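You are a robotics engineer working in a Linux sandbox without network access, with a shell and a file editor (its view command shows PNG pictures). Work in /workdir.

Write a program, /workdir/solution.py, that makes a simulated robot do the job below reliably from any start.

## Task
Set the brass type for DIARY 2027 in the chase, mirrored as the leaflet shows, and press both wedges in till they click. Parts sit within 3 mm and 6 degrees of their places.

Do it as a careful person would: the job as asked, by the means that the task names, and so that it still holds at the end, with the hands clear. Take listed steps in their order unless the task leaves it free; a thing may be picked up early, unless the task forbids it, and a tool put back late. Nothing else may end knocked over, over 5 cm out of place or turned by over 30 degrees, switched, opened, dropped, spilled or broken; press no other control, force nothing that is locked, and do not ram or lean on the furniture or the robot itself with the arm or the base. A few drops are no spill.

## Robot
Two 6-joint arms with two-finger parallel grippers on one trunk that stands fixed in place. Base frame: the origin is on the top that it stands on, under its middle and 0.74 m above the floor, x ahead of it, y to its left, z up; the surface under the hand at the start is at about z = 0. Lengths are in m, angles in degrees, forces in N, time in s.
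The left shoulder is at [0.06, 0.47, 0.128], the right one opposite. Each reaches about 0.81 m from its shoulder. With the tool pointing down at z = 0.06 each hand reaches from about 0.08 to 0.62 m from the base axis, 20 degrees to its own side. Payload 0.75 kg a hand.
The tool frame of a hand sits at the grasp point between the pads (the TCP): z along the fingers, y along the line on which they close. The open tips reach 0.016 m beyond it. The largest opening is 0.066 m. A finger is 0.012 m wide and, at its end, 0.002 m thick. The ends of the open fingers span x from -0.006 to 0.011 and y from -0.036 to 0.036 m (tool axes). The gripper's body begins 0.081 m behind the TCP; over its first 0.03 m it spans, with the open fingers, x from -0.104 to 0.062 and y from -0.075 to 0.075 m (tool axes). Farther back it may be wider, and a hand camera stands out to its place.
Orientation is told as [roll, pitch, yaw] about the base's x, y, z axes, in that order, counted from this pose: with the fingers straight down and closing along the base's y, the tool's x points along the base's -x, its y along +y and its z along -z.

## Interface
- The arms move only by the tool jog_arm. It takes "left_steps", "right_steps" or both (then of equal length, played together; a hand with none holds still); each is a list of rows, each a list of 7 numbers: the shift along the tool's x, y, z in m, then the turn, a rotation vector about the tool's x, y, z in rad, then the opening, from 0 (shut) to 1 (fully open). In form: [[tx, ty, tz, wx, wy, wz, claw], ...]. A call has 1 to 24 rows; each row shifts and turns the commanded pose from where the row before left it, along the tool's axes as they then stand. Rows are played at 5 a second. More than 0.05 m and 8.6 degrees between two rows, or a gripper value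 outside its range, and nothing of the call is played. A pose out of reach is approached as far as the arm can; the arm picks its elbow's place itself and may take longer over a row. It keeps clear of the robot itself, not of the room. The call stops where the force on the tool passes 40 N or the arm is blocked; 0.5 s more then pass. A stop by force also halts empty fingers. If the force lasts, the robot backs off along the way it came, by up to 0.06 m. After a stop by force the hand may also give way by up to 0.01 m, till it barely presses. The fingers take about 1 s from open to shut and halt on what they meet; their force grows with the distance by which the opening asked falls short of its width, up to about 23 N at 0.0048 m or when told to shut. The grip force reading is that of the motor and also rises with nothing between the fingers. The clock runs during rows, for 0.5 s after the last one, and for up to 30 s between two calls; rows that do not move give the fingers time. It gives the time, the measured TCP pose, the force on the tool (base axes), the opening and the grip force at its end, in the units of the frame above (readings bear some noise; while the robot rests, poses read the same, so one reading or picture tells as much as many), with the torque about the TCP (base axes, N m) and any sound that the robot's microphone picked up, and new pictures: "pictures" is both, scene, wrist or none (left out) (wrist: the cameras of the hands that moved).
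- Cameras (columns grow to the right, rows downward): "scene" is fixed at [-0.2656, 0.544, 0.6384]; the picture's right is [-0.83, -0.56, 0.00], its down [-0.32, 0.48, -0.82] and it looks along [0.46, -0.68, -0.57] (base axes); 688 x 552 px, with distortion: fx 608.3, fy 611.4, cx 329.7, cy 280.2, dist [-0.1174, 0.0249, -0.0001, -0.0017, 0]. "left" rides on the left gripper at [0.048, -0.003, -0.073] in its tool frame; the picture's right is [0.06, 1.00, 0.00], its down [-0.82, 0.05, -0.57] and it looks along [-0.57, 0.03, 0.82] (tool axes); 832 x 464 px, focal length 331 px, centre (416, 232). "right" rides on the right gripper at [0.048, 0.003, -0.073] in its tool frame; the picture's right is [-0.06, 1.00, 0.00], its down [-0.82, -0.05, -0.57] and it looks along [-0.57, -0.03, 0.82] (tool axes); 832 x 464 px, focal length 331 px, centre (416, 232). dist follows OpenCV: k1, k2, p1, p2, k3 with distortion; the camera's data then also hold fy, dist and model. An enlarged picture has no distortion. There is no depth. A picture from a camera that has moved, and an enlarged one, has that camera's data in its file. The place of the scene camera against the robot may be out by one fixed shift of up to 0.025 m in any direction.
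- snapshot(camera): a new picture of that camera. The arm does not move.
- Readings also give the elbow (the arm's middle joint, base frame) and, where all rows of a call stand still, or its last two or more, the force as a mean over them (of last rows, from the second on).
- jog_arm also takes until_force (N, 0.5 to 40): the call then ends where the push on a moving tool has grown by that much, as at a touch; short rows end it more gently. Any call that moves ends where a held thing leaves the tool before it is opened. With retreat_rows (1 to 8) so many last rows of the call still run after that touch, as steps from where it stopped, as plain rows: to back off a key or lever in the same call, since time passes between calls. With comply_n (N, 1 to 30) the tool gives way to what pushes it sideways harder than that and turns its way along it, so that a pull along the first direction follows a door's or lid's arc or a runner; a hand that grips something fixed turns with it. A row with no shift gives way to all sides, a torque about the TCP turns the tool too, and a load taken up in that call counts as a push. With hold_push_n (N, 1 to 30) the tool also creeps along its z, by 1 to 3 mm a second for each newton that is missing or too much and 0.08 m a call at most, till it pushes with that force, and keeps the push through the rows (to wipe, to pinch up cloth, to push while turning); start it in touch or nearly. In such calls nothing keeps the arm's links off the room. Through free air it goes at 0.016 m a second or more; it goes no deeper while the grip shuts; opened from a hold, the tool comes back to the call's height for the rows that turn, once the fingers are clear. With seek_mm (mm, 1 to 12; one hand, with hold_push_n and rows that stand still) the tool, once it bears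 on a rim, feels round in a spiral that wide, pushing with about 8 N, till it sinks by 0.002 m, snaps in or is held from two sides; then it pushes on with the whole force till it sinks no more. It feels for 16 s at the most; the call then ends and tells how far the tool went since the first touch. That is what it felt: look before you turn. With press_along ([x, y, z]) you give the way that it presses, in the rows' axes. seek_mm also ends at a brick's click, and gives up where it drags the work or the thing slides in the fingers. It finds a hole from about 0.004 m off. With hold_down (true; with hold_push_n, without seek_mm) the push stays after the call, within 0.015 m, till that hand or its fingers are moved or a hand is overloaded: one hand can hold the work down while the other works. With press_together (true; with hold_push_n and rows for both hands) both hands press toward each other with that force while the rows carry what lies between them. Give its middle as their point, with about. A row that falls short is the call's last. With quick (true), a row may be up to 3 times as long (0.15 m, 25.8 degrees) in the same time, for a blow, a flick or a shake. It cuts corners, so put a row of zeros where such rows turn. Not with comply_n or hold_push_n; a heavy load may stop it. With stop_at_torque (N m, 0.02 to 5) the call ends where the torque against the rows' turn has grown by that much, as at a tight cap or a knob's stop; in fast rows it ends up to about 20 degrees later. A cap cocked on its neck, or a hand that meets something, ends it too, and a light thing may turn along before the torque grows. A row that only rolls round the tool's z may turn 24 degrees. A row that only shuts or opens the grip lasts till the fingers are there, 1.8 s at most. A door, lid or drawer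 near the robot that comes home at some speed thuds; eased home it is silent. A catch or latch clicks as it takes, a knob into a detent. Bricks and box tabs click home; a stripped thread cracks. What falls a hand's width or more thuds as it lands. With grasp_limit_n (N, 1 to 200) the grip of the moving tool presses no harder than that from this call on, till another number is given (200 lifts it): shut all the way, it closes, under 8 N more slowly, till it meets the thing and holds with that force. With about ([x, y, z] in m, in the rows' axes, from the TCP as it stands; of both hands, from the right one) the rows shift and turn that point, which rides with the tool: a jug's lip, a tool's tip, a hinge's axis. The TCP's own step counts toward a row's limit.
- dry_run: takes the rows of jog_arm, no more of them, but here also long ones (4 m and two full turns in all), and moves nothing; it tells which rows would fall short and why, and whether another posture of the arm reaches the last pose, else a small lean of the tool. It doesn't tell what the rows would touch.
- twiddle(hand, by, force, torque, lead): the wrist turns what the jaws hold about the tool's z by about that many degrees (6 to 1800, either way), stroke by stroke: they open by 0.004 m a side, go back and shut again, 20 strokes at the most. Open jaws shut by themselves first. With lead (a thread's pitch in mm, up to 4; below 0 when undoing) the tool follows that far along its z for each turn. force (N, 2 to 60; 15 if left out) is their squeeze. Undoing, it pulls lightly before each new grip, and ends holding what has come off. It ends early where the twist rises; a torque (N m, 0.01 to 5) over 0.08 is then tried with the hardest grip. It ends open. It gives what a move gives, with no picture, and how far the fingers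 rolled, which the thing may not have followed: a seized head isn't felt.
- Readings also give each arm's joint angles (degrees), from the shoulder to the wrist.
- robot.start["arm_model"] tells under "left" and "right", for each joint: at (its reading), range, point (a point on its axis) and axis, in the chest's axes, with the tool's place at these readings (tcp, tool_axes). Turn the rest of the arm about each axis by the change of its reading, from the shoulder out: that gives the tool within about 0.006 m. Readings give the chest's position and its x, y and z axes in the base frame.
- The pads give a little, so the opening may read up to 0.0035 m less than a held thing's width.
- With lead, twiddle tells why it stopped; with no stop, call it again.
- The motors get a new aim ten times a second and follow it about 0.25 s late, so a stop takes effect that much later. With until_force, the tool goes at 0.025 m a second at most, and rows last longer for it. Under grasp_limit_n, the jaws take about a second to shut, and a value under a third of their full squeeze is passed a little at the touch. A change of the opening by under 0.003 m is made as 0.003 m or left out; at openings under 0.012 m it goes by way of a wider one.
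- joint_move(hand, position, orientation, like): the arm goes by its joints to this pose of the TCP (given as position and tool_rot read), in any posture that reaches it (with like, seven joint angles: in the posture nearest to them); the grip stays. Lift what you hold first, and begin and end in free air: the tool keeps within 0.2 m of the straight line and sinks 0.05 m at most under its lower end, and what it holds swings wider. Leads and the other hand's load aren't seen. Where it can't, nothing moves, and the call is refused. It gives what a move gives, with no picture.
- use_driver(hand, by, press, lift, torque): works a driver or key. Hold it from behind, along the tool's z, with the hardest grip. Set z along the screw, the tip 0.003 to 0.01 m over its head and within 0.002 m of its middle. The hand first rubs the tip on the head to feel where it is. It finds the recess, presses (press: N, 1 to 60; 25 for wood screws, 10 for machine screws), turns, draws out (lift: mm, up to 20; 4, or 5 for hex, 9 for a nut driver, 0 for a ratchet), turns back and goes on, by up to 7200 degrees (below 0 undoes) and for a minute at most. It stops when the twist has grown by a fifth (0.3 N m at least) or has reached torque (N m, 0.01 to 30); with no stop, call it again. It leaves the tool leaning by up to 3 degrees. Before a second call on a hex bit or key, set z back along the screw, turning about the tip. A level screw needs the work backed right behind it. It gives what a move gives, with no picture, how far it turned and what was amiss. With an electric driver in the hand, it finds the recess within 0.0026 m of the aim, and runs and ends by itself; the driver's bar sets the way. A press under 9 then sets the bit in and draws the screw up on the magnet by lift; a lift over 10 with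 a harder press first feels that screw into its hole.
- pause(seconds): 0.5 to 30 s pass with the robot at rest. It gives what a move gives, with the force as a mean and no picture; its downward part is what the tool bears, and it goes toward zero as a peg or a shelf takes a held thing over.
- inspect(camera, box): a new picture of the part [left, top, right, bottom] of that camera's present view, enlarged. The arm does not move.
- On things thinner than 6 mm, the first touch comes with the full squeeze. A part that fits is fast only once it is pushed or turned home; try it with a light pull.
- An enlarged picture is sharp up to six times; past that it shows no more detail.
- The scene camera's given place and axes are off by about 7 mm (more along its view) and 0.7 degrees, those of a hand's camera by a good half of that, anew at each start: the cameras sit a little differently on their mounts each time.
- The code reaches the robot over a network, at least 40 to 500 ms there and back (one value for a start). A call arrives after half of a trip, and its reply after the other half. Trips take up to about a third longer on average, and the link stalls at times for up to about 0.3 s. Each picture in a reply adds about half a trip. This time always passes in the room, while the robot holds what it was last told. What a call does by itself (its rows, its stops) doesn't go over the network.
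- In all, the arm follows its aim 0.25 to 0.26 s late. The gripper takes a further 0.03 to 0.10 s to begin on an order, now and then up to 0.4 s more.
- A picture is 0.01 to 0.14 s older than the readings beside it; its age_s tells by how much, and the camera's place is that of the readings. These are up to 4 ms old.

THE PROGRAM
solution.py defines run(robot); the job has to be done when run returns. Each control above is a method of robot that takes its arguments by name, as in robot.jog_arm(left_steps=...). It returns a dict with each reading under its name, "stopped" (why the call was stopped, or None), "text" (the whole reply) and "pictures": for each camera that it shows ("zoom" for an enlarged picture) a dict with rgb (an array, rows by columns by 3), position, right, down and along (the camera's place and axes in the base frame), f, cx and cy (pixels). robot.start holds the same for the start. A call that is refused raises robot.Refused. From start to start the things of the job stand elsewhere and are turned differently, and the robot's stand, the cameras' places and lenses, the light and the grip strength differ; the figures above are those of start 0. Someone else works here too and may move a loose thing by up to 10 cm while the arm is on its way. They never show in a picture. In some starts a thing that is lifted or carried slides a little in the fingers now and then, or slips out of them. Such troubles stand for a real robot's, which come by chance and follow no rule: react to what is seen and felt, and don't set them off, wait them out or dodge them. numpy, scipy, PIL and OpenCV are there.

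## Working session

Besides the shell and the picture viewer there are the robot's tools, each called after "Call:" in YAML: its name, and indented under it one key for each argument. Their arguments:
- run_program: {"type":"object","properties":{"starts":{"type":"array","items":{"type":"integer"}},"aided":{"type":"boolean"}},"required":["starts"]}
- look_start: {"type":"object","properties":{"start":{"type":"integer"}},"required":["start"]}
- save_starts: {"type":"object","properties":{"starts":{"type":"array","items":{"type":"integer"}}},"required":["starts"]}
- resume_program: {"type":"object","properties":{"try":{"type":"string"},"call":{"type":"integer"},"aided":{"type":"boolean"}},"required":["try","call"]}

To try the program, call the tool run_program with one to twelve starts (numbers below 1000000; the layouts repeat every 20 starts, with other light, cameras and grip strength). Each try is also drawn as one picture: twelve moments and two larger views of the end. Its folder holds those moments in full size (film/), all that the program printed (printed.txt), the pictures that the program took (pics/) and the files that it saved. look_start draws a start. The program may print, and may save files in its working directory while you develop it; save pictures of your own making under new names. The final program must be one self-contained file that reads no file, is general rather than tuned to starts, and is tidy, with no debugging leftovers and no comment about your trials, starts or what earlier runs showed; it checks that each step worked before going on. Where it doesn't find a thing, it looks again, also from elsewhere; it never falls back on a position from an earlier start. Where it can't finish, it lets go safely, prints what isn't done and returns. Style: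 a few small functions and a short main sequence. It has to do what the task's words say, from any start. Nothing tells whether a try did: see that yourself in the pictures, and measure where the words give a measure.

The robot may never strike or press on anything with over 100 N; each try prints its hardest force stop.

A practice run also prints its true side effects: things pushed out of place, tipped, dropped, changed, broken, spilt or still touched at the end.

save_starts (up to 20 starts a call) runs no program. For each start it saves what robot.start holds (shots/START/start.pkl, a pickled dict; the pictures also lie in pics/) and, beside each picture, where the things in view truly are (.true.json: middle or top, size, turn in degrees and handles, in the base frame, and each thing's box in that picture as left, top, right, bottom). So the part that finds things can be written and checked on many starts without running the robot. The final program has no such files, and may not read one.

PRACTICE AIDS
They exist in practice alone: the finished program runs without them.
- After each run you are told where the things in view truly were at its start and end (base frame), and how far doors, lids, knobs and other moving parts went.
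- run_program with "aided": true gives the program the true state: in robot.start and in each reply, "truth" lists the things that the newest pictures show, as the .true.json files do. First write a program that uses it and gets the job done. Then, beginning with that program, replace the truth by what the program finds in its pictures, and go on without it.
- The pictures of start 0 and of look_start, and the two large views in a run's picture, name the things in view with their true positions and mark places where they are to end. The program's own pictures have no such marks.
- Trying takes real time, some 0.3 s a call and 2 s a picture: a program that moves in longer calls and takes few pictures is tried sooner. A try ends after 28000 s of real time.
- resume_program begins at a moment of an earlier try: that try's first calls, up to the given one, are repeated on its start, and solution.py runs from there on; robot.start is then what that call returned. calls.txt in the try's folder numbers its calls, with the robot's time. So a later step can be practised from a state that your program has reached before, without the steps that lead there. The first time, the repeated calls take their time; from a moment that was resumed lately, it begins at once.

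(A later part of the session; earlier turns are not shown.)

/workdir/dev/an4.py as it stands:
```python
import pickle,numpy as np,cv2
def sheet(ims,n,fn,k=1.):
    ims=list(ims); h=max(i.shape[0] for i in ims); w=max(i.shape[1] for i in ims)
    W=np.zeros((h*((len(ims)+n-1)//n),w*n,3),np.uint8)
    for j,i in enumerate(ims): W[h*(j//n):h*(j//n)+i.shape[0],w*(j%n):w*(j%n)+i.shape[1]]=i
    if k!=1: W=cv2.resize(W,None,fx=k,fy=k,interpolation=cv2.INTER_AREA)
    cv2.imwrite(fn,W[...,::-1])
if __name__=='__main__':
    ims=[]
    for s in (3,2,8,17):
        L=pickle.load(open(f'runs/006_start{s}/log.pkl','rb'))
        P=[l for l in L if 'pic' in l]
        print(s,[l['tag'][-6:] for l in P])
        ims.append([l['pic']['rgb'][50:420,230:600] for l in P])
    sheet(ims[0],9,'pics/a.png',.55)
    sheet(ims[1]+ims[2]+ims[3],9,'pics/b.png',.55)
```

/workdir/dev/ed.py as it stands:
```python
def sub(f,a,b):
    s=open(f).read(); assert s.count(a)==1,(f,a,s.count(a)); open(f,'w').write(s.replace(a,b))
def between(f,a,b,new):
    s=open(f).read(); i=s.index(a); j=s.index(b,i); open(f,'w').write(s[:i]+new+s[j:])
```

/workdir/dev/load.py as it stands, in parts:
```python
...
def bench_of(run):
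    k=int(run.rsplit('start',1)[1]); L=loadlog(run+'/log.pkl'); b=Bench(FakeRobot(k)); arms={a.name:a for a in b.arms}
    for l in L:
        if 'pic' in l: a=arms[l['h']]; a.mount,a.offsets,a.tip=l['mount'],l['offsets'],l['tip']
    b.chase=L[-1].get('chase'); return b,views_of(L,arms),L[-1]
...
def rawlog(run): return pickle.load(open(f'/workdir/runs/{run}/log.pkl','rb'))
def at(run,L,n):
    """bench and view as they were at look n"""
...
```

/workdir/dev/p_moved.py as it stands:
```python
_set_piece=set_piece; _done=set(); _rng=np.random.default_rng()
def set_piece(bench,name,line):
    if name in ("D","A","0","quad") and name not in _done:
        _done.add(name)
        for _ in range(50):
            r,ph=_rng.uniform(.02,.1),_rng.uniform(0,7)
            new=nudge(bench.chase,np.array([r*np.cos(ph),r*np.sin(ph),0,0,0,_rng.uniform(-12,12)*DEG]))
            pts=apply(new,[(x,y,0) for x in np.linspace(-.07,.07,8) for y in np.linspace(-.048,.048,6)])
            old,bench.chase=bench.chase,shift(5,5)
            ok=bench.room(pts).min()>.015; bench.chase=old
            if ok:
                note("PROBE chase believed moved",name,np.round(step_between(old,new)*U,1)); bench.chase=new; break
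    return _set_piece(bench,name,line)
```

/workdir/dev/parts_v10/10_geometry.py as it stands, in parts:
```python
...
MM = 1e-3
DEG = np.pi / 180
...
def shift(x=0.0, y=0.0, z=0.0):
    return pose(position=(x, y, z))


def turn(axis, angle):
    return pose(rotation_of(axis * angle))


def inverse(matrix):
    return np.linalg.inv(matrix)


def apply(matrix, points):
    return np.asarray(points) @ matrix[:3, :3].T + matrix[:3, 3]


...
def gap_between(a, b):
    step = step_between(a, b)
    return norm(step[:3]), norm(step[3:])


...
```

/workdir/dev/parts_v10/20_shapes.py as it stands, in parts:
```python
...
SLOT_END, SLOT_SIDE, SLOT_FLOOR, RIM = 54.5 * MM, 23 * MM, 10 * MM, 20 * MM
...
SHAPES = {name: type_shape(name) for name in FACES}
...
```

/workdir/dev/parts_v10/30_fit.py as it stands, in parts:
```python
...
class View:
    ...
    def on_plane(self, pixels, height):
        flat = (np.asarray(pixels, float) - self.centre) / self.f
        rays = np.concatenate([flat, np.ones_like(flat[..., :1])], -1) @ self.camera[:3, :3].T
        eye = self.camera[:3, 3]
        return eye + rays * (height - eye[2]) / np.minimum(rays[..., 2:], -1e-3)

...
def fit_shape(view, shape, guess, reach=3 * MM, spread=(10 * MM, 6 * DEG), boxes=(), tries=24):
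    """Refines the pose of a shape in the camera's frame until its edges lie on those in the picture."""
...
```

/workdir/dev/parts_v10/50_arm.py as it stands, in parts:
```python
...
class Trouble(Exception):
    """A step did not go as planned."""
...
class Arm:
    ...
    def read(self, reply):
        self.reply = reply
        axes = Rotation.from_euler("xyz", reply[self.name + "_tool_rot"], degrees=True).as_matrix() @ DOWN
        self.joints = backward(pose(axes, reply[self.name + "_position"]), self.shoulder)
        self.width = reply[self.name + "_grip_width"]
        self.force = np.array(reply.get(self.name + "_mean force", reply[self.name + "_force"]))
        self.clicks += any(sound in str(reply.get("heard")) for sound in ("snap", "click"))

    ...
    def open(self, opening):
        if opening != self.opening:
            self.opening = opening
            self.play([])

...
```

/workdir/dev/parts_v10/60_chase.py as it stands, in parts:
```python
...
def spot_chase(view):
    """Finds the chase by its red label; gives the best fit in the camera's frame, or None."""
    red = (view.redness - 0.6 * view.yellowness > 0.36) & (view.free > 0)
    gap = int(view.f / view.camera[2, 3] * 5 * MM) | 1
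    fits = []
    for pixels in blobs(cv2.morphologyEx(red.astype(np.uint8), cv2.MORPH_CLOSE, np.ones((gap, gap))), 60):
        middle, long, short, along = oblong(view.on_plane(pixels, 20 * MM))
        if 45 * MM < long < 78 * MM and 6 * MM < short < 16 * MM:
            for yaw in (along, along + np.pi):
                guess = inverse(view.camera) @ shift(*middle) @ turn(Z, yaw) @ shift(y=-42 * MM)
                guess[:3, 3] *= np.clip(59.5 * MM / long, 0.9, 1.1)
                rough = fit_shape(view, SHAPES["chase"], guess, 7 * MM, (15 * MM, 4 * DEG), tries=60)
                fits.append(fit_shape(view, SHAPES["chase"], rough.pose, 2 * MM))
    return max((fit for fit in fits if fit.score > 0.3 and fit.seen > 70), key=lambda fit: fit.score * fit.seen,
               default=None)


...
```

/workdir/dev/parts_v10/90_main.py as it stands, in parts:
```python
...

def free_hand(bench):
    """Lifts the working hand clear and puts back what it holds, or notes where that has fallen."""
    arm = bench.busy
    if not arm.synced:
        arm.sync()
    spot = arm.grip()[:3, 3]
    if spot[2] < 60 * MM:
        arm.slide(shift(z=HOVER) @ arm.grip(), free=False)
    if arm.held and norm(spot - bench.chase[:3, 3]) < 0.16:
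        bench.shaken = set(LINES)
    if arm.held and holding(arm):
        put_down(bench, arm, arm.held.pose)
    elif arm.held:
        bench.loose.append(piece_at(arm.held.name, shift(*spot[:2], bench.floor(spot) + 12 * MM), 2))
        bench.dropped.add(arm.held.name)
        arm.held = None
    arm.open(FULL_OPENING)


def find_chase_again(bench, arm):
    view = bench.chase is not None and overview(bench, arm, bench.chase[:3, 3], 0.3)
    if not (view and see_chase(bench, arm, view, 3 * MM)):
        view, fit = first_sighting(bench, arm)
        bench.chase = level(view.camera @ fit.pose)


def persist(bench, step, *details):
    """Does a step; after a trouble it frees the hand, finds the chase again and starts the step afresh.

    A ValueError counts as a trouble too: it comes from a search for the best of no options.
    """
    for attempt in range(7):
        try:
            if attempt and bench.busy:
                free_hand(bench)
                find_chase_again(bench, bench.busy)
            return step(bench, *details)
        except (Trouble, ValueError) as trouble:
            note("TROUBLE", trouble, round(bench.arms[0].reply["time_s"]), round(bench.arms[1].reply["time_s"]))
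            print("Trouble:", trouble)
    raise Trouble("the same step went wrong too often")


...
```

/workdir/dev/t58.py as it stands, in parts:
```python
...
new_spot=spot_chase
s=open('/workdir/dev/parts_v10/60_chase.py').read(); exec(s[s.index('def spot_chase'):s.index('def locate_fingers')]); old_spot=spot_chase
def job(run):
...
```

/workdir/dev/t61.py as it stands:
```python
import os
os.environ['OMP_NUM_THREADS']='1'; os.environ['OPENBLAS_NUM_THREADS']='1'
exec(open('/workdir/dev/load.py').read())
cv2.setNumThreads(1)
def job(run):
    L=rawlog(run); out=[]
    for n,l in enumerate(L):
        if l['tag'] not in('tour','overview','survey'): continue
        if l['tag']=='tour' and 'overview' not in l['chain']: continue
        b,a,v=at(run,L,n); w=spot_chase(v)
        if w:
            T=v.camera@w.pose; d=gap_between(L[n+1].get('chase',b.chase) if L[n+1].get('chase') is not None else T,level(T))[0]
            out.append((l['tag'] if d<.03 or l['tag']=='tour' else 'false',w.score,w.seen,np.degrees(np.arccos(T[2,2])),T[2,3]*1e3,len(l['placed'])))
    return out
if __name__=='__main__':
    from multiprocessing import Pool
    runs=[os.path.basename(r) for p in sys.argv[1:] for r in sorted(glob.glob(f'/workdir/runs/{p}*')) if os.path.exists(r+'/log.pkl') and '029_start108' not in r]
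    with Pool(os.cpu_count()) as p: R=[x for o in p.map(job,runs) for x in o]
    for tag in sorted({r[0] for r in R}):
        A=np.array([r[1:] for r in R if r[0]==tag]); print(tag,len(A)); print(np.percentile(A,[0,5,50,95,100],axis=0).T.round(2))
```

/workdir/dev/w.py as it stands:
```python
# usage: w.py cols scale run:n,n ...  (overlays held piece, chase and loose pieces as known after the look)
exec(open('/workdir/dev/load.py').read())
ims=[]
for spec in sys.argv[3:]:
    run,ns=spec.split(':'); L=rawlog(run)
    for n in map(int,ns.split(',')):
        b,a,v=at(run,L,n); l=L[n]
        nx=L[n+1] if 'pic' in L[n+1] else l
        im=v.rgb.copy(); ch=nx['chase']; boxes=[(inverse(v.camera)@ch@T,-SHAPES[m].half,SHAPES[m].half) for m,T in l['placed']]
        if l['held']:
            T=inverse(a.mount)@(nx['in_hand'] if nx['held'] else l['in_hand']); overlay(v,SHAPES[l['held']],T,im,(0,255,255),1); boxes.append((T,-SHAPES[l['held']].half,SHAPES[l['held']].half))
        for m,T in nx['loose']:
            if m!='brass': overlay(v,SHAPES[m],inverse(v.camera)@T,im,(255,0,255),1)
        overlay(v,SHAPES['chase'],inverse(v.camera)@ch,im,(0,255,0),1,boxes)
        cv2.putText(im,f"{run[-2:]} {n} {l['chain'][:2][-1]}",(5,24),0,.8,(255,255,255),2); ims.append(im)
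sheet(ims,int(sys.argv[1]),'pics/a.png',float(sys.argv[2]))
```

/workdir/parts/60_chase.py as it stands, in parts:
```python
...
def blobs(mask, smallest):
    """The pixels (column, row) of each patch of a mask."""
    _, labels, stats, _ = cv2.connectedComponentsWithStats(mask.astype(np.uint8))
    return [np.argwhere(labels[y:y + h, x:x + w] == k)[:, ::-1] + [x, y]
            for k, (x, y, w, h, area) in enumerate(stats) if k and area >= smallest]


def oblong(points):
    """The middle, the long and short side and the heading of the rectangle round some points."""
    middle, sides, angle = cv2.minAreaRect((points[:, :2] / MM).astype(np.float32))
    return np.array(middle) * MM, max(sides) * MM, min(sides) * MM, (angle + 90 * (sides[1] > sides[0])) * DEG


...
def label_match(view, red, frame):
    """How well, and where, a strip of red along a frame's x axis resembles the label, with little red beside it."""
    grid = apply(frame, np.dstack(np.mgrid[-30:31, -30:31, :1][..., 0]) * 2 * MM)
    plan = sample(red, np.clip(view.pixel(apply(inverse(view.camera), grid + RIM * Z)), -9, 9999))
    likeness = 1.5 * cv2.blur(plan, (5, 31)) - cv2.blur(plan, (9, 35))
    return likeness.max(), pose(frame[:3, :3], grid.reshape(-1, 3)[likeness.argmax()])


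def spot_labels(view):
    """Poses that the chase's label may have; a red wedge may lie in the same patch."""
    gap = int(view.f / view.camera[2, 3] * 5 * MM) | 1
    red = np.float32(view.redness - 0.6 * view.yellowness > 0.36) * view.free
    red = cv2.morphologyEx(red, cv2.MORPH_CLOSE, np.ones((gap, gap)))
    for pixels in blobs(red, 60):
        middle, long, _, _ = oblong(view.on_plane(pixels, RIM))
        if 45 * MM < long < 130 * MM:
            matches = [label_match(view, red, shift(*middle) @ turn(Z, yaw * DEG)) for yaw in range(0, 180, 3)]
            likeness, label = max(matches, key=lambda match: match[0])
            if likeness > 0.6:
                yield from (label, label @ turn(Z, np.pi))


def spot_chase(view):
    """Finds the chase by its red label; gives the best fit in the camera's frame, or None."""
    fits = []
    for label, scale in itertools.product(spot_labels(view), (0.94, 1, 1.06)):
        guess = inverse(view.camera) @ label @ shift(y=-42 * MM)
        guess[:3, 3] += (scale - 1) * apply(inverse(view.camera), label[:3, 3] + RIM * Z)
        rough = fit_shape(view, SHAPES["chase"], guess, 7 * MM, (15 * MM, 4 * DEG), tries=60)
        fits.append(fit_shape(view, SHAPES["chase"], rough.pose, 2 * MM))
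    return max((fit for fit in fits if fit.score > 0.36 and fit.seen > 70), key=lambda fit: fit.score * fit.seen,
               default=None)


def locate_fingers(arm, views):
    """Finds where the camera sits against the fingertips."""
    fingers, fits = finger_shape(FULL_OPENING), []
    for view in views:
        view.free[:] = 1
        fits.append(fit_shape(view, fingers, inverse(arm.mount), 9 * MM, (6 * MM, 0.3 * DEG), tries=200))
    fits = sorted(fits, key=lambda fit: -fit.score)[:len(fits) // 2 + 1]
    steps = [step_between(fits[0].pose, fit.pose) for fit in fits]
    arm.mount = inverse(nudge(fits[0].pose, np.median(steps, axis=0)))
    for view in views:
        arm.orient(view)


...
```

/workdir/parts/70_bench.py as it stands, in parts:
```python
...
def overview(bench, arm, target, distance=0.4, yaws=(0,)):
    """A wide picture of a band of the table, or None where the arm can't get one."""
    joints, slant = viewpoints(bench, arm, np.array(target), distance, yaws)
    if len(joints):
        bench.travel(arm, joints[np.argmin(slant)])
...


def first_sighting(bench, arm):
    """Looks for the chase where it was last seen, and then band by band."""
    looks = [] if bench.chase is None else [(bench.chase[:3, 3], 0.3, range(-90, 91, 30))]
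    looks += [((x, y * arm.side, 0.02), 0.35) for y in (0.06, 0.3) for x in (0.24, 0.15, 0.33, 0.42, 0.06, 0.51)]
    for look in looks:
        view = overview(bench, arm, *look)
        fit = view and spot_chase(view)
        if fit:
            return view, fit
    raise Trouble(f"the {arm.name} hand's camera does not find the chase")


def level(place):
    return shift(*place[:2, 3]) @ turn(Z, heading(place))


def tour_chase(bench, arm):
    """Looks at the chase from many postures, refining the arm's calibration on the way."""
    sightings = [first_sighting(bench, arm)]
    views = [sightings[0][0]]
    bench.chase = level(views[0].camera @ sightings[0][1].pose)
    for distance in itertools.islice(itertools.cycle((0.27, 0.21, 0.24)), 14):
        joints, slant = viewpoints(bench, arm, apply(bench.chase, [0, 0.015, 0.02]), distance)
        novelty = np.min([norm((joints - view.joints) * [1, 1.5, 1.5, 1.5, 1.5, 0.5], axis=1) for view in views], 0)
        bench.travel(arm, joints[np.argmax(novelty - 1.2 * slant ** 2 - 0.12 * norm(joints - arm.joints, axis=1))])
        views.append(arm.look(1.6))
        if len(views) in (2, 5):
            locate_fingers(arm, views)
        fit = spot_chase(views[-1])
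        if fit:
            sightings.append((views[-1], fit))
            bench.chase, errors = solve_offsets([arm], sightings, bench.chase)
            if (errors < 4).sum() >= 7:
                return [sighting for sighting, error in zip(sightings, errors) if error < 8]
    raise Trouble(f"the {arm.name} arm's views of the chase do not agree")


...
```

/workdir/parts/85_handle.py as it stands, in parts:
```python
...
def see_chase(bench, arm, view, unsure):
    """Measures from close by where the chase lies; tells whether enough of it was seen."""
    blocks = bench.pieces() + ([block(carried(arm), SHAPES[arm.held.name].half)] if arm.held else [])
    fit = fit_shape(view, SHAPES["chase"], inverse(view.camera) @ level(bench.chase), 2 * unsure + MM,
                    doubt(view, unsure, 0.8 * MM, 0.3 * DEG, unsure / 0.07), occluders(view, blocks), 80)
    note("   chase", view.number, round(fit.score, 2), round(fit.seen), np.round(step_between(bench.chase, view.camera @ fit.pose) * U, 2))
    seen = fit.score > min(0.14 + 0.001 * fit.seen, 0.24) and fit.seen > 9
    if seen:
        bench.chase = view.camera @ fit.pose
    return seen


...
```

```bash
cd /workdir && grep -n -A90 'PROBE chase believed moved 0' runs/030_start110/notes.txt | cut -c1-170; echo; grep -B6 -A6 'does not find' runs/030_start116/notes.txt | cut -c1-170; grep -h 'PROBE\|calibrated' runs/030_*/notes.txt
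```

```text
170:PROBE chase believed moved 0 [  3.6 -23.    0.    0.    0.    5. ]
171-   examine 0 123 [30.5] [0.46] [ 308.8 -123.    12.6    0.1    0.1  115.1]
172-0 right [ 308.8 -123.    12.6    0.1    0.1  115.1] seat [-0. -0. -1.] 853
173-   hover 124 0.52 [-0.1 -0.7  0.2  0.2  0.1 -0.4]
174-   gripped 0.0246 [-0.2  0.   0.8  0.   0.   0. ]
175-   held 125 0.48 0.49 50 [-0.4 -0.1 -0.9  0.1  0.1  0.1] 0.0246
176-   held 126 0.5 0.5 50 [ 0.1  0.  -0.1 -0.1 -0.1  0.1] 0.0246
177-   chase 126 0.19 88 [-3.28  2.76 -0.12  0.08 -0.02 -5.06]
178-   held 127 0.49 0.49 50 [ 0.1  0.  -0.1 -0.2 -0.  -0.1] 0.0246
179-   chase 127 0.02 43 [ 1.38  0.27 -0.13  0.04  0.11  0.75]
180-TROUBLE the chase is not where it was 739 880
181-   held 128 0.49 0.49 50 [-0.  -0.  -0.   0.2 -0.  -0. ] 0.0246
182-   chase 129 0.29 157 [-4.18 -1.72 -0.34  0.05  0.   -5.09]
183-   examine 0 131 [31.4] [0.47] [ 308.7 -123.1   12.1   -0.    -0.3  -65. ]
184-   chase 132 0.26 58 [-2.6  -2.18 -0.26 -0.02 -0.04 -0.18]
185-   chase 133 0.25 57 [ 0.6   1.55  0.13  0.02 -0.02  0.06]
186-   closed -0.023 97 [ 0.3  6.9 15.2  2.5 -0.4  0.1] [ 0.51  4.95 11.49]
187-TROUBLE the line does not close up 739 934
188-   chase 134 0.27 169 [2.3  0.74 0.36 0.   0.12 0.06]
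189-   examine 0 136 [28.9] [0.43] [ 309.2 -122.5   12.1    0.6    0.1  -65. ]
190-   fished 0 [ 64.4 104.3   3.9 180.    0.   60. ] 0.054 0.0298 [ 0.4 -0.8 -0.5 -0.2 -0.   0.1]
191-   held 137 0.04 0.05 58 [-1.3 -0.1 -0.1 -0.1 -5.1  0.1] 0.0298
192-   examine 0 139 [29.7] [0.45] [ 297.5 -136.7   12.3    0.     0.    18. ]
193-0 right [ 297.5 -136.7   12.3    0.     0.    18. ] seat [-0. -0. -1.] 980
194-   hover 140 0.48 [ 0.3 -0.6  0.4 -0.1 -0.  -0.2]
195-   gripped 0.0246 [ 0.1 -0.   0.7  0.   0.   0. ]
196-   held 141 0.5 0.51 50 [-0.3 -0.1 -0.9  0.2  0.2  0.1] 0.0246
197-   held 142 0.5 0.51 50 [ 0.1  0.  -0.2 -0.   0.   0.1] 0.0246
198-   chase 142 0.15 100 [ 0.23 -1.12  0.07  0.    0.04  0.13]
199-   held 143 0.5 0.5 50 [ 0.   0.  -0.  -0.2 -0.  -0. ] 0.0246
200-   chase 143 0.19 60 [ 0.47  5.6   0.23 -0.05  0.03  0.1 ]
201-TROUBLE the chase is not where it was 739 1000
202-   held 144 0.51 0.51 50 [-0.  -0.1 -0.   0.3 -0.   0. ] 0.0246
203-   chase 145 0.29 158 [-0.17  0.13 -0.1  -0.   -0.04 -0.01]
204-   examine 0 147 [32.2] [0.51] [ 296.7 -135.9   12.1    0.1   -0.3   17.7]
205-   chase 148 0.25 61 [-2.38 -2.25 -0.4  -0.01 -0.06 -0.02]
206-   chase 149 0.23 59 [ 0.31  1.11  0.15  0.03 -0.05 -0.02]
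207-   closed -0.023 97 [ 0.6  0.1 -0.3  0.2 -0.2  0.2] [ 1.07  4.14 -0.98]
208-0 right [ 296.7 -135.9   12.1    0.1   -0.3   17.7] seat [ 0.  0. -1.] 1049
209-   hover 150 0.49 [ 0.3 -0.6  0.6 -0.2  0.3  0.2]
210-   gripped 0.0246 [ 0.6 -0.   0.6  0.   0.   0. ]
211-   held 151 0.5 0.52 50 [-0.3 -0.2 -1.1  0.2  0.2  0.1] 0.0246
212-   held 152 0.51 0.51 50 [ 0.1  0.  -0.1 -0.  -0.   0.1] 0.0246
213-   chase 152 0.17 90 [2.49 0.34 0.54 0.01 0.18 0.18]
214-   held 153 0.49 0.49 50 [ 0.   0.  -0.1 -0.1 -0.  -0. ] 0.0246
215-   chase 153 0.16 55 [ 2.59  0.26  0.62 -0.03  0.14  0.27]
216-TROUBLE the chase is not where it was 739 1070
217-   held 154 0.52 0.52 50 [ 0.  -0.1 -0.   0.3  0.   0. ] 0.0246
218-   chase 155 0.27 169 [ 1.95  0.75  0.37 -0.04  0.16  0.09]
219-   examine 0 157 [32.3] [0.52] [ 297.  -136.2   12.     0.1   -0.3   17.6]
220-   fished 0 [ 77.9  92.5   3.9 180.   -0.  -60. ] 0.054 0.0247 [ 0.4 -0.8  0.2  0.1  0.1  0.2]
221-   held 158 0.04 0.06 54 [ 1.2 -0.1 -0.  -0.  -1.2  0. ] 0.0247
222-   examine 0 160 [30.9] [0.49] [ 297.9 -134.1   12.1    0.     0.1   59.8]
223-   chase 161 0.26 60 [-2.05 -1.89 -0.35  0.01 -0.1  -0.08]
224-   chase 162 0.22 57 [0.25 1.29 0.24 0.01 0.09 0.06]
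225-   closed -0.023 97 [-0.  -0.6  0.3  0.2 -0.2  0.1] [ 0.96  4.11 -0.97]
226-0 right [ 297.9 -134.1   12.1    0.     0.1   59.8] seat [-0. -0. -1.] 1150
227-   hover 163 0.49 [ 0.7 -0.5  0.8 -0.  -0.   0.1]
228-   gripped 0.0246 [-0.3  0.   0.5  0.   0.   0. ]
229-   held 164 0.48 0.49 50 [-0.  -0.1 -0.6  0.2  0.4  0. ] 0.0246
230-   held 165 0.52 0.52 50 [ 0.1  0.  -0.1 -0.2  0.1 -0. ] 0.0246
231-   chase 165 0.21 86 [2.41 1.86 0.17 0.01 0.03 0.06]
232-   held 166 0.51 0.51 50 [ 0.  0. -0.  0.  0. -0.] 0.0246
233-   chase 166 0.17 56 [ 2.7   0.23  0.47 -0.03 -0.01  0.12]
234-TROUBLE the chase is not where it was 739 1168
235-   held 167 0.49 0.49 50 [ 0.  -0.1 -0.   0.3  0.1  0.1] 0.0246
236-   chase 168 0.27 169 [ 2.09  0.46  0.06 -0.02  0.01  0.04]
237-   examine 0 170 [31.7] [0.48] [ 297.5 -135.2   12.2   -0.     0.1   60. ]
238-   chase 171 0.25 60 [-2.29 -1.55 -0.35  0.01 -0.13 -0.02]
239-   chase 172 0.24 59 [ 0.11  1.35 -0.06 -0.05  0.09 -0.05]
240-   closed -0.023 97 [ 0.5 -0.6 -0.1  0.  -0.   0.5] [ 1.37  4.16 -0.78]
241-0 right [ 297.5 -135.2   12.2   -0.     0.1   60. ] seat [-0. -0. -1.] 1217
242-   hover 173 0.5 [ 0.4 -0.   0.5 -0.1  0.1  0.3]
243-   gripped 0.0246 [ 0.   0.  -0.1  0.   0.   0. ]
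244-   held 174 0.47 0.47 50 [ 0.  -0.2 -0.5  0.3  0.2 -0. ] 0.0246
245-   held 175 0.51 0.51 50 [ 0.   0.  -0.  -0.1 -0.  -0. ] 0.0246
246-   chase 175 0.21 84 [2.7  1.6  0.42 0.08 0.07 0.1 ]
247-   held 176 0.5 0.5 50 [ 0.  0. -0.  0. -0. -0.] 0.0246
248-   chase 176 0.17 56 [2.3  0.1  0.75 0.03 0.02 0.17]
249-TROUBLE the chase is not where it was 739 1236
250-   held 177 0.48 0.48 50 [ 0.  -0.1 -0.   0.3  0.   0.1] 0.0246
251-   chase 178 0.27 169 [1.83 0.46 0.47 0.04 0.03 0.04]
252-   examine 0 180 [31.6] [0.48] [ 298.2 -135.3   12.3   -0.     0.    60.1]
253-   fished 0 [ 77.2  93.8   3.9 180.   -0.  -60. ] 0.054 0.0298 [-0.1 -1.1 -1.2  0.  -0.1 -0.2]
254-   held 181 0.04 0.07 59 [ 3.3 -0.1  0.2 -0.4  2.   0. ] 0.0298
255-   examine 0 183 [29.8] [0.45] [ 297.9 -133.3   12.3   -0.     0.1   86.7]
256-   chase 184 0.25 60 [-2.18 -2.05 -0.48 -0.   -0.1  -0.09]
257-   chase 185 0.24 58 [ 0.36  1.47 -0.05 -0.05  0.09  0.04]
258-   closed -0.023 97 [ 0.1  0.2 -0.4  0.2 -0.2  0.1] [ 1.14  4.36 -0.83]
259-0 right [ 297.9 -133.3   12.3   -0.     0.1   86.7] seat [ 0. -0. -1.] 1312
260-   hover 186 0.49 [ 0.1 -0.2  0.2 -0.1  0.   0. ]

   chase 106 0.07 88 [-1.68 -0.23 -0.52  0.03  0.04 -1.44]
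   held 107 0.46 0.46 50 [ 0.  -0.  -0.1  0.1 -0.1 -0. ] 0.0245
   chase 107 0.14 45 [-1.68  0.35 -0.56  0.03  0.04 -1.3 ]
TROUBLE the chase is not where it was 814 772
   held 108 0.44 0.46 50 [-0.1  0.   0.1 -0.2  0.   0.1] 0.0245
   chase 109 0.06 150 [ 0.72 -4.83 -0.93  0.03  0.03 -0.67]
TROUBLE the left hand's camera does not find the chase 910 772
   chase 123 0.04 135 [-1.33  1.69 -0.52  0.02  0.04 -0.37]
   examine 0 126 [30.1] [0.45] [380.4  87.2  13.1   0.   -0.2  -0.6]
   chase 127 0.54 62 [ 0.12 -0.04  0.06 -0.04 -0.02  0.03]
   chase 128 0.5 57 [ 0.26 -0.18  0.26 -0.02 -0.04 -0.02]
   closed -0.023 97 [ 1.1 -0.5 -1.   0.   0.1  0.2] [ 3.56 -3.42 -0.07]
0 left [380.4  87.2  13.1   0.   -0.2  -0.6] seat [ 0.  0. -1.] 954
calibrated [0.5 1.  0.8 0.9 0.9 0.8 0.6 0.7 1.3 1.2 0.7 0.6 0.7 1.4 0.7]
PROBE chase believed moved D [-26.6  45.1   0.    0.    0.   -5.1]
PROBE chase believed moved A [ 21.4 -20.7   0.   -0.    0.   -2.5]
PROBE chase believed moved 0 [10.7 31.9  0.   0.   0.  10. ]
PROBE chase believed moved quad [-24.4  15.7   0.   -0.   -0.    3.6]
calibrated [1.2 1.5 1.6 0.7 1.4 2.5 2.3 1.2 1.8 2.9 1.8 1.1 1.5 1.  2.2]
PROBE chase believed moved D [58.7 39.7  0.   0.   0.  -2.5]
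PROBE chase believed moved A [-26.  -71.7   0.   -0.    0.   12. ]
PROBE chase believed moved 0 [  3.6 -23.    0.    0.    0.    5. ]
calibrated [0.9 1.1 1.  1.5 1.1 1.  1.1 0.3 0.7 2.1 1.3 1.  1.1 0.9 1.4]
PROBE chase believed moved D [ 32.  -10.4   0.    0.    0.   -6.2]
PROBE chase believed moved quad [ 92.5 -33.1   0.    0.   -0.   -2.9]
calibrated [0.7 1.9 0.7 1.5 0.6 1.6 0.7 0.7 1.  0.6 0.8 1.3 1.3 1.8 0.7]
PROBE chase believed moved D [-48.6  -7.8   0.    0.    0.   -6.6]
PROBE chase believed moved A [ -7.6 -22.7   0.   -0.    0.   -0.3]
PROBE chase believed moved 0 [36.4  3.8  0.   0.   0.   1.3]
PROBE chase believed moved quad [-80.9   8.8   0.   -0.    0.    4.1]
```

```bash
cd /workdir && python dev/w.py 3 0.55 030_start116:109,110,111,112,113,123,124,125,127 && cat > dev/t62.py <<'EOF'
exec(open('/workdir/dev/load.py').read())
run='030_start116'; L=rawlog(run)
for n in (109,110,111,112,113,123,124):
    b,a,v=at(run,L,n); labels=list(spot_labels(v)); out=[]
    for label, scale in itertools.product(labels, (0.94, 1, 1.06)):
        guess = inverse(v.camera) @ label @ shift(y=-42 * MM)
        guess[:3, 3] += (scale - 1) * apply(inverse(v.camera), label[:3, 3] + RIM * Z)
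        rough = fit_shape(v, SHAPES["chase"], guess, 7 * MM, (15 * MM, 4 * DEG), tries=60)
        f=fit_shape(v, SHAPES["chase"], rough.pose, 2 * MM); out.append((round(f.score,2),round(f.seen)))
    print(n,len(labels),out)
EOF
python dev/t62.py
```

```text
109 2 [(np.float64(0.19), 145), (np.float64(0.19), 145), (np.float64(0.19), 145), (np.float64(0.51), 128), (np.float64(0.51), 128), (np.float64(0.51), 128)]
110 2 [(np.float64(0.17), 190), (np.float64(0.17), 190), (np.float64(0.17), 190), (np.float64(0.49), 187), (np.float64(0.49), 187), (np.float64(0.49), 187)]
111 0 []
112 0 []
113 0 []
123 2 [(np.float64(0.19), 144), (np.float64(0.19), 144), (np.float64(0.19), 144), (np.float64(0.51), 128), (np.float64(0.51), 128), (np.float64(0.51), 128)]
124 2 [(np.float64(0.17), 190), (np.float64(0.17), 190), (np.float64(0.17), 190), (np.float64(0.49), 186), (np.float64(0.49), 186), (np.float64(0.49), 186)]
```

View /workdir/pics/a.png

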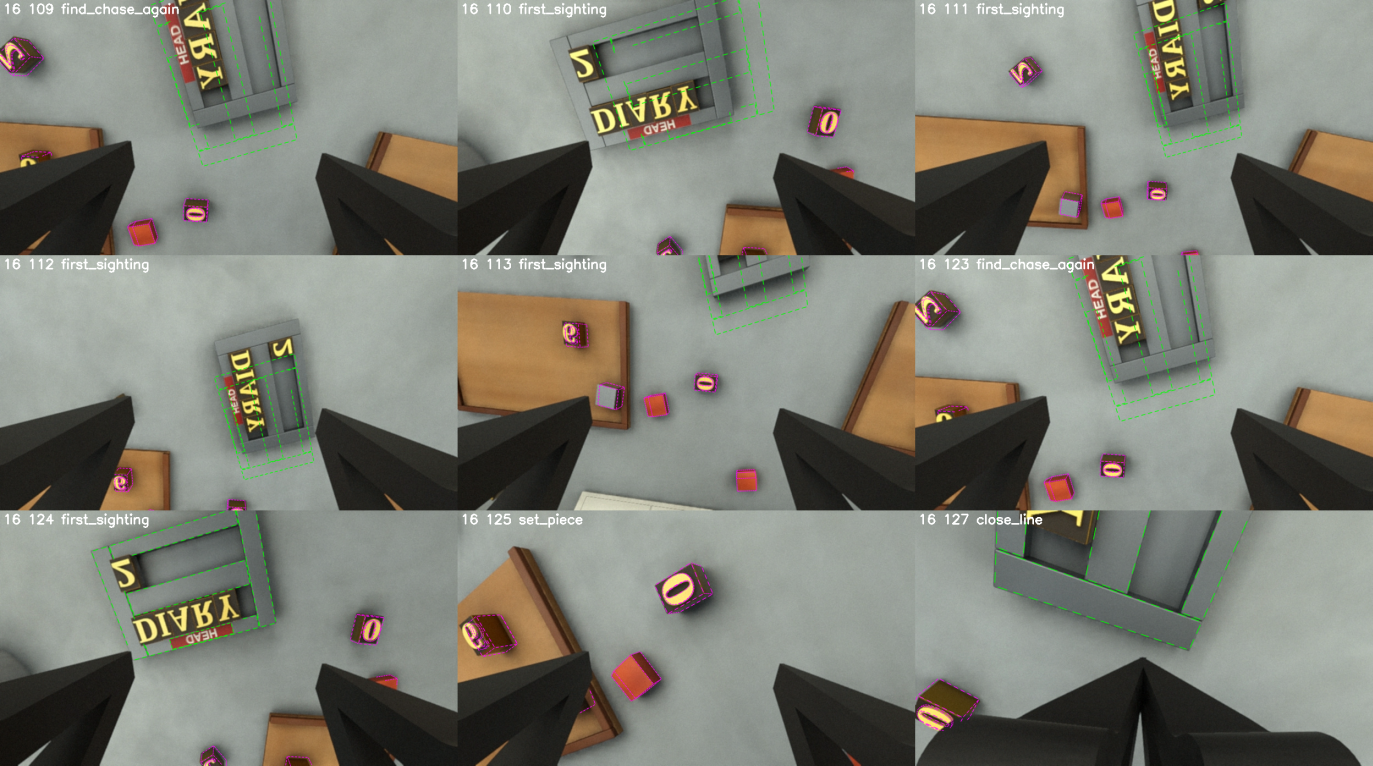

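```bash
cd /workdir && cat > dev/t62.py <<'EOF'
exec(open('/workdir/dev/load.py').read())
run='030_start116'; L=rawlog(run); ims=[]
for n in (109,110,111,112,123,124):
    b,a,view=at(run,L,n); out=[]
    for thr in (0.36,0.28,0.2):
        gap = int(view.f / view.camera[2, 3] * 5 * MM) | 1
        red = np.float32(view.redness - 0.6 * view.yellowness > thr) * view.free
        red = cv2.morphologyEx(red, cv2.MORPH_CLOSE, np.ones((gap, gap))); o=[]
        for pixels in blobs(red, 60):
            middle, long, _, _ = oblong(view.on_plane(pixels, RIM))
            if 30 * MM < long < 130 * MM:
                m = max(label_match(view, red, shift(*middle) @ turn(Z, yaw * DEG))[0] for yaw in range(0, 180, 3)); o.append((round(long*1e3),round(float(m),2)))
        out.append(o)
    print(n,out)
EOF
python dev/t62.py
```

```text
109 [[(60, 0.92)], [(60, 0.99), (30, 0.41)], [(61, 0.99), (34, 0.5), (31, 0.45), (32, 0.71)]]
110 [[(60, 0.83)], [(61, 0.99)], [(61, 1.0), (61, 0.87)]]
111 [[(33, 0.8), (31, 0.4)], [(61, 0.89), (32, 0.43), (82, 0.51)], [(61, 0.91), (50, 0.7), (33, 0.85)]]
112 [[(32, 0.84)], [(62, 0.85)], [(62, 0.9), (86, 0.76)]]
123 [[(62, 0.88)], [(62, 0.96), (30, 0.41)], [(62, 0.98), (34, 0.51), (31, 0.44), (34, 0.7)]]
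124 [[(60, 0.86)], [(61, 0.95)], [(61, 1.0), (60, 0.84)]]
```

```bash
cd /workdir && cat > /tmp/e1.py <<'EOF'
exec(open('/workdir/dev/ed.py').read())
f='/workdir/parts/60_chase.py'
between(f,'def spot_labels(','def locate_fingers','''def spot_labels(view):
    """Poses that the chase's label may have; its letters may split its patch, and a wedge may join it."""
    gap = int(view.f / view.camera[2, 3] * 5 * MM) | 1
    red = np.float32(view.redness - 0.6 * view.yellowness > 0.3) * view.free
    red = cv2.morphologyEx(red, cv2.MORPH_CLOSE, np.ones((gap, gap)))
    for pixels in blobs(red, 60):
        middle, long, _, _ = oblong(view.on_plane(pixels, RIM))
        if 25 * MM < long < 130 * MM:
            matches = [label_match(view, red, shift(*middle) @ turn(Z, yaw * DEG)) for yaw in range(0, 180, 3)]
            likeness, label = max(matches, key=lambda match: match[0])
            if likeness > 0.6:
                yield from (label, label @ turn(Z, np.pi))


def spot_chase(view):
    """Finds the chase by its red label; gives the best fit in the camera's frame, or None."""
    fits, to_camera = [], inverse(view.camera)
    variants = (0, 0), (0, 0.06), (0, -0.06), (12 * MM, 0), (-12 * MM, 0)
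    for label, (along, farther) in itertools.product(spot_labels(view), variants):
        guess = shift(*farther * apply(to_camera @ label, RIM * Z)) @ to_camera @ label @ shift(along, -42 * MM)
        rough = fit_shape(view, SHAPES["chase"], guess, 7 * MM, (15 * MM, 4 * DEG), tries=60)
        fits.append(fit_shape(view, SHAPES["chase"], rough.pose, 2 * MM))
    return max((fit for fit in fits if fit.score > 0.36 and fit.seen > 70), key=lambda fit: fit.score * fit.seen,
               default=None)


''')
sub('/workdir/parts/85_handle.py','min(0.14 + 0.001 * fit.seen, 0.24)','min(0.14 + 0.001 * fit.seen, 0.3)')
f='/workdir/parts/70_bench.py'
between(f,'def first_sighting(','def level(','''def chase_views(bench, arm):
    """Wide pictures of where the chase was last seen, and then of the table, band by band."""
    looks = [] if bench.chase is None else [(bench.chase[:3, 3], 0.3, range(-90, 91, 30))]
    looks += [((x, y * arm.side, 0.02), 0.35) for y in (0.06, 0.3) for x in (0.24, 0.15, 0.33, 0.42, 0.06, 0.51)]
    return filter(None, (overview(bench, arm, *look) for look in looks))


def first_sighting(bench, arm):
    for view in chase_views(bench, arm):
        fit = spot_chase(view)
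        if fit:
            return view, fit
    raise Trouble(f"the {arm.name} hand's camera does not find the chase")


''')
f='/workdir/parts/90_main.py'
between(f,'def find_chase_again(','def persist(','''def find_chase_again(bench, arm):
    """Finds the chase by its label or, where that is covered, by its edges."""
    for view in chase_views(bench, arm):
        fit = spot_chase(view)
        if fit:
            bench.chase = level(view.camera @ fit.pose)
        if (bench.chase is not None and see_chase(bench, arm, view, 3 * MM)) or fit:
            return
    raise Trouble("the chase can't be found")


''')
EOF
python /tmp/e1.py; time python dev/t58.py 030 029 028 | grep -v '029_start108'; time python dev/t59.py 029 030
```

```text
435 old found 401 new found 416 times [0.05526209 0.44980391]
('030_start108', 0) [ 0.  0.  0. nan nan]
('030_start110', 1) [0.   0.39 0.    nan  nan]
('030_start113', 0) [ 0.  0.  0. nan nan]
('030_start113', 13) [0.35 0.   0.    nan  nan]
('030_start116', 8) [0.39 0.   0.    nan  nan]
('029_start113', 0) [ 0.  0.  0. nan nan]
('029_start116', 8) [0.41 0.   0.    nan  nan]
('029_start130', 1) [0.34 0.57 0.   8.79 3.98]
('028_start100', 0) [ 0.  0.  0. nan nan]
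('028_start104', 0) [ 0.  0.  0. nan nan]
('028_start108', 0) [ 0.  0.  0. nan nan]
('028_start110', 1) [0.  0.4 0.  nan nan]
('028_start110', 2) [ 0.  0.  0. nan nan]
('028_start110', 3) [ 0.  0.  0. nan nan]
confirm 174 found 75 time 0.2 found by placed [4, 13, 14, 14, 14, 0, 0, 3, 4, 0, 7, 2, 0] [[0.2, 0.5, 98.3], [0.1, 0.3, 12.0]]
find 250 found 20 time 0.12 found by placed [7, 5, 0, 2, 0, 0, 2, 1, 0, 0, 1, 2, 0] [[1.0, 2.5, 28.0], [0.2, 0.4, 5.6]]
odd_spot 16 found 11 time 0.26 found by placed [0, 6, 0, 0, 0, 0, 1, 0, 0, 0, 3, 1, 0] [[0.4, 0.8, 1.9], [0.1, 0.2, 0.2]]
overview 64 found 47 time 0.37 found by placed [11, 2, 6, 0, 1, 2, 16, 0, 1, 5, 2, 1, 0] [[1.6, 36.9, 75.9], [0.1, 2.6, 12.2]]
poise 94 found 32 time 0.29 found by placed [0, 0, 0, 0, 0, 0, 0, 0, 0, 0, 0, 23, 9] [[0.5, 0.8, 1.1], [0.2, 0.3, 0.3]]
sight 196 found 52 time 0.16 found by placed [9, 8, 13, 8, 2, 0, 0, 1, 2, 0, 4, 5, 0] [[0.4, 22.1, 99.3], [0.1, 0.4, 179.3]]
survey 252 found 33 time 0.24 found by placed [25, 0, 0, 0, 2, 0, 3, 0, 1, 0, 0, 2, 0] [[1.6, 7.8, 9.1], [0.1, 0.3, 0.5]]
('029_start116', 33, 'sight', 0) [  0.42 101.43  22.92   0.11]
('029_start117', 53, 'sight', 2) [ 0.43 88.26  9.06  0.15]
('029_start117', 62, 'sight', 3) [  0.38 105.05  15.12   0.26]
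('029_start118', 70, 'sight', 4) [  0.43 102.34  17.89   0.13]
('029_start118', 112, 'sight', 7) [  0.37  79.11  99.25 179.35]
('029_start122', 45, 'sight', 0) [ 0.42 91.26  7.99  0.17]
('029_start130', 15, 'survey', 0) [  0.54 137.71   9.07   0.13]
('029_start130', 16, 'survey', 0) [  0.52 103.6    7.92   0.08]
('030_start108', 39, 'sight', 0) [ 0.41 92.54 53.8   4.9 ]
('030_start108', 42, 'overview', 0) [  0.52 192.14  52.19   5.03]
('030_start108', 66, 'confirm', 1) [  0.38 120.93  29.86   2.61]
('030_start108', 71, 'sight', 2) [  0.38 104.34  29.61   2.29]
('030_start108', 74, 'overview', 2) [  0.46 145.57  30.02   2.52]
('030_start108', 161, 'overview', 9) [  0.39 192.14  28.41   3.82]
('030_start110', 14, 'overview', 0) [  0.52 192.14  31.33   2.71]
('030_start110', 22, 'survey', 0) [  0.56 158.59   8.66   0.07]
('030_start110', 23, 'survey', 0) [  0.62 105.6    7.83   0.1 ]
('030_start110', 35, 'sight', 0) [ 0.51 71.52 65.47  2.34]
('030_start110', 38, 'overview', 0) [  0.62 109.1   70.36   2.07]
('030_start110', 57, 'confirm', 1) [  0.45 101.46  76.17  11.99]
('030_start110', 65, 'overview', 2) [  0.48 179.71  75.93  12.23]
('030_start110', 99, 'survey', 4) [  0.53 157.51   7.21   0.13]
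('030_start110', 100, 'survey', 4) [ 0.56 70.23  7.55  0.24]
('030_start110', 122, 'find', 6) [ 0.56 88.66 27.97  5.58]
('030_start110', 129, 'overview', 6) [  0.53 192.14  24.72   0.1 ]
('030_start110', 134, 'overview', 6) [  0.51 192.14  24.74   0.05]
('030_start110', 145, 'overview', 6) [  0.51 192.14  24.65   0.09]
('030_start110', 155, 'overview', 6) [  0.55 192.14  24.67   0.05]
('030_start110', 168, 'overview', 6) [  0.54 192.14  24.68   0.04]
('030_start110', 178, 'overview', 6) [  0.54 192.14  24.73   0.05]
('030_start113', 16, 'overview', 0) [  0.43 165.18  11.61   0.97]
('030_start113', 36, 'sight', 0) [ 0.37 90.37 18.85  0.3 ]
('030_start113', 45, 'overview', 1) [  0.42 125.07  32.92   0.23]
('030_start113', 138, 'confirm', 8) [  0.41 116.81  98.27   2.46]
('030_start116', 40, 'overview', 0) [  0.47 192.14  49.16   6.51]
('030_start116', 46, 'sight', 0) [  0.41 101.43  22.47   0.11]
('030_start116', 59, 'confirm', 1) [  0.53 101.43  24.02   0.32]
('030_start116', 63, 'overview', 2) [  0.49 182.38  23.81   0.38]
('030_start116', 109, 'overview', 6) [  0.51 128.07  36.72   1.43]
('030_start116', 110, 'overview', 6) [  0.49 187.23  36.31   1.48]
('030_start116', 111, 'overview', 6) [  0.44 153.57  36.96   1.39]
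('030_start116', 112, 'overview', 6) [  0.39 191.14  36.91   1.47]
('030_start116', 115, 'overview', 6) [  0.38 188.23  36.76   1.72]
('030_start116', 123, 'overview', 6) [  0.51 128.07  36.55   1.46]
real	1m57.669s
user	3m51.045s
sys	0m0.717s

real	2m5.388s
user	4m1.851s
sys	0m1.360s
```

```bash
cd /workdir && cat > /tmp/e1.py <<'EOF'
exec(open('/workdir/dev/ed.py').read())
f='/workdir/parts/60_chase.py'
between(f,'def spot_chase(','def locate_fingers','''def spot_chase(view):
    """Finds the chase by its red label; gives the best fit in the camera's frame, or None."""
    def fit(guess, reach=7 * MM):
        return fit_shape(view, SHAPES["chase"], guess, reach, (15 * MM, 4 * DEG), tries=60)

    labels = [inverse(view.camera) @ label for label in spot_labels(view)]
    variants = (0, 0), (0, 0.06), (0, -0.06), (12 * MM, 0), (-12 * MM, 0)
    fits = [fit(shift(*farther * apply(label, RIM * Z)) @ label @ shift(along, -42 * MM))
            for label in labels for along, farther in variants]
    if fits:
        best = fit(fit(max(fits, key=lambda one: (one.score - 0.2) * one.seen).pose).pose, 2 * MM)
        return best if best.score > 0.36 and best.seen > 70 else None


''')
f='/workdir/parts/90_main.py'
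between(f,'def find_chase_again(','def persist(','''def glimpse_chase(bench, arm):
    """Finds the chase by its label or, where that is covered, by its edges."""
    for view in chase_views(bench, arm):
        fit = spot_chase(view)
        if fit:
            bench.chase = level(view.camera @ fit.pose)
        if see_chase(bench, arm, view, 3 * MM) or fit:
            return
    raise Trouble("the chase can't be found")


def find_chase_again(bench, arm):
    """Looks for the chase until a look that is aimed at it finds it there."""
    for _ in range(3):
        before = bench.chase
        glimpse_chase(bench, arm)
        if gap_between(before, bench.chase)[0] < 8 * MM:
            break


''')
sub(f,'''                free_hand(bench)
                find_chase_again(bench, bench.busy)
''','''                free_hand(bench)
                if step is not calibrate:
                    find_chase_again(bench, bench.busy)
''')
EOF
python /tmp/e1.py; time python dev/t58.py 030 029 028 027 | grep -v '029_start108'; python dev/t61.py 030 029 028
```

```text
606 old found 569 new found 584 times [0.05901383 0.35660759]
('030_start108', 0) [ 0.  0.  0. nan nan]
('030_start110', 1) [0.   0.39 0.    nan  nan]
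('030_start113', 0) [ 0.  0.  0. nan nan]
('030_start113', 13) [0.35 0.   0.    nan  nan]
('029_start113', 0) [ 0.  0.  0. nan nan]
('029_start130', 1) [0.34 0.57 0.   8.8  3.98]
('028_start100', 0) [ 0.  0.  0. nan nan]
('028_start104', 0) [ 0.  0.  0. nan nan]
('028_start108', 0) [ 0.  0.  0. nan nan]
('028_start110', 1) [0.  0.4 0.  nan nan]
('028_start110', 2) [ 0.  0.  0. nan nan]
('028_start110', 3) [ 0.  0.  0. nan nan]
('027_start84', 0) [ 0.  0.  0. nan nan]
('027_start87', 9) [0.36 0.   0.    nan  nan]
('027_start88', 0) [ 0.  0.  0. nan nan]
('027_start93', 0) [ 0.  0.  0. nan nan]
('027_start93', 9) [0.35 0.   0.    nan  nan]
false 13
[[  0.38   0.38   0.48   0.56   0.62]
 [109.1  118.68 179.71 192.14 192.14]
 [  0.07   0.22   0.72   1.73   2.73]
 [ -0.8   -0.78  -0.05   0.51   0.68]
 [  0.     0.     2.     6.     6.  ]]
overview 45
[[  0.36   0.37   0.48   0.58   0.61]
 [ 87.69 159.81 190.14 192.14 192.14]
 [  0.14   0.3    0.78   1.52   2.77]
 [ -0.91  -0.72  -0.21   0.64   2.12]
 [  0.     0.     6.     9.8   11.  ]]
survey 76
[[  0.4    0.44   0.53   0.65   0.67]
 [ 70.23  72.93 144.36 192.14 192.14]
 [  0.08   0.14   0.6    2.61   4.31]
 [ -4.67  -1.94  -0.03   2.47   5.53]
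 [  0.     0.     0.     6.5   11.  ]]
tour 54
[[  0.43   0.46   0.54   0.64   0.69]
 [ 81.67 106.81 190.69 192.14 192.14]
 [  0.18   0.82   2.22   5.82   6.71]
 [-16.02 -10.85  -1.27  12.82  15.64]
 [  0.     0.     0.     0.     0.  ]]
real	2m19.832s
user	4m27.772s
sys	0m1.303s
```

```bash
cd /workdir && cat > dev/t63.py <<'EOF'
import os
os.environ['OMP_NUM_THREADS']='1'; os.environ['OPENBLAS_NUM_THREADS']='1'
exec(open('/workdir/dev/load.py').read())
cv2.setNumThreads(1)
s=open('/workdir/dev/parts_v10/60_chase.py').read(); exec(s[s.index('def spot_chase'):s.index('def locate_fingers')].replace('> 0.3 and','> 0.2 and'))
def job(run):
    L=rawlog(run); out={'left':[],'right':[]}
    for n,l in enumerate(L):
        if l['tag']!='tour' or n>24: continue
        b,a,v=at(run,L,n); w=spot_chase(v)
        if w: out[l['h']].append(w.score)
    return [(np.median(o),min(o),run,h) for h,o in out.items() if o]
if __name__=='__main__':
    from multiprocessing import Pool
    runs=[os.path.basename(r) for p in sys.argv[1:] for r in sorted(glob.glob(f'/workdir/runs/{p}*')) if os.path.exists(r+'/log.pkl')]
    with Pool(2) as p: R=sorted(x for o in p.map(job,runs) for x in o)
    print(len(R)); [print(np.round(r[:2],2),r[2:]) for r in R[:10]]
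EOF
python dev/t63.py 030 029 028 027 026 025 024 023 022 021 020
```

```text
154
[0.41 0.35] ('030_start113', 'right')
[0.42 0.39] ('029_start113', 'right')
[0.43 0.38] ('028_start108', 'right')
[0.43 0.4 ] ('027_start85', 'right')
[0.44 0.39] ('027_start76', 'left')
[0.44 0.41] ('029_start113', 'left')
[0.44 0.35] ('027_start93', 'right')
[0.44 0.4 ] ('030_start113', 'left')
[0.44 0.41] ('029_start108', 'right')
[0.44 0.36] ('027_start87', 'right')
```

```bash
cd /workdir && cat > /tmp/e1.py <<'EOF'
exec(open('/workdir/dev/ed.py').read())
f='/workdir/parts/60_chase.py'
sub(f,'def spot_chase(view):','def spot_chase(view, least_score=0.36):')
sub(f,'best.score > 0.36 and','best.score > least_score and')
sub('/workdir/parts/70_bench.py','fit = spot_chase(views[-1])','fit = spot_chase(views[-1], 0.3)')
EOF
python /tmp/e1.py; python dev/build.py && python dev/lint.py; python dev/build.py dev/logging.inc dev/p_moved.py
```

```text
2027 lines
undefined []
[]
2102 lines
```

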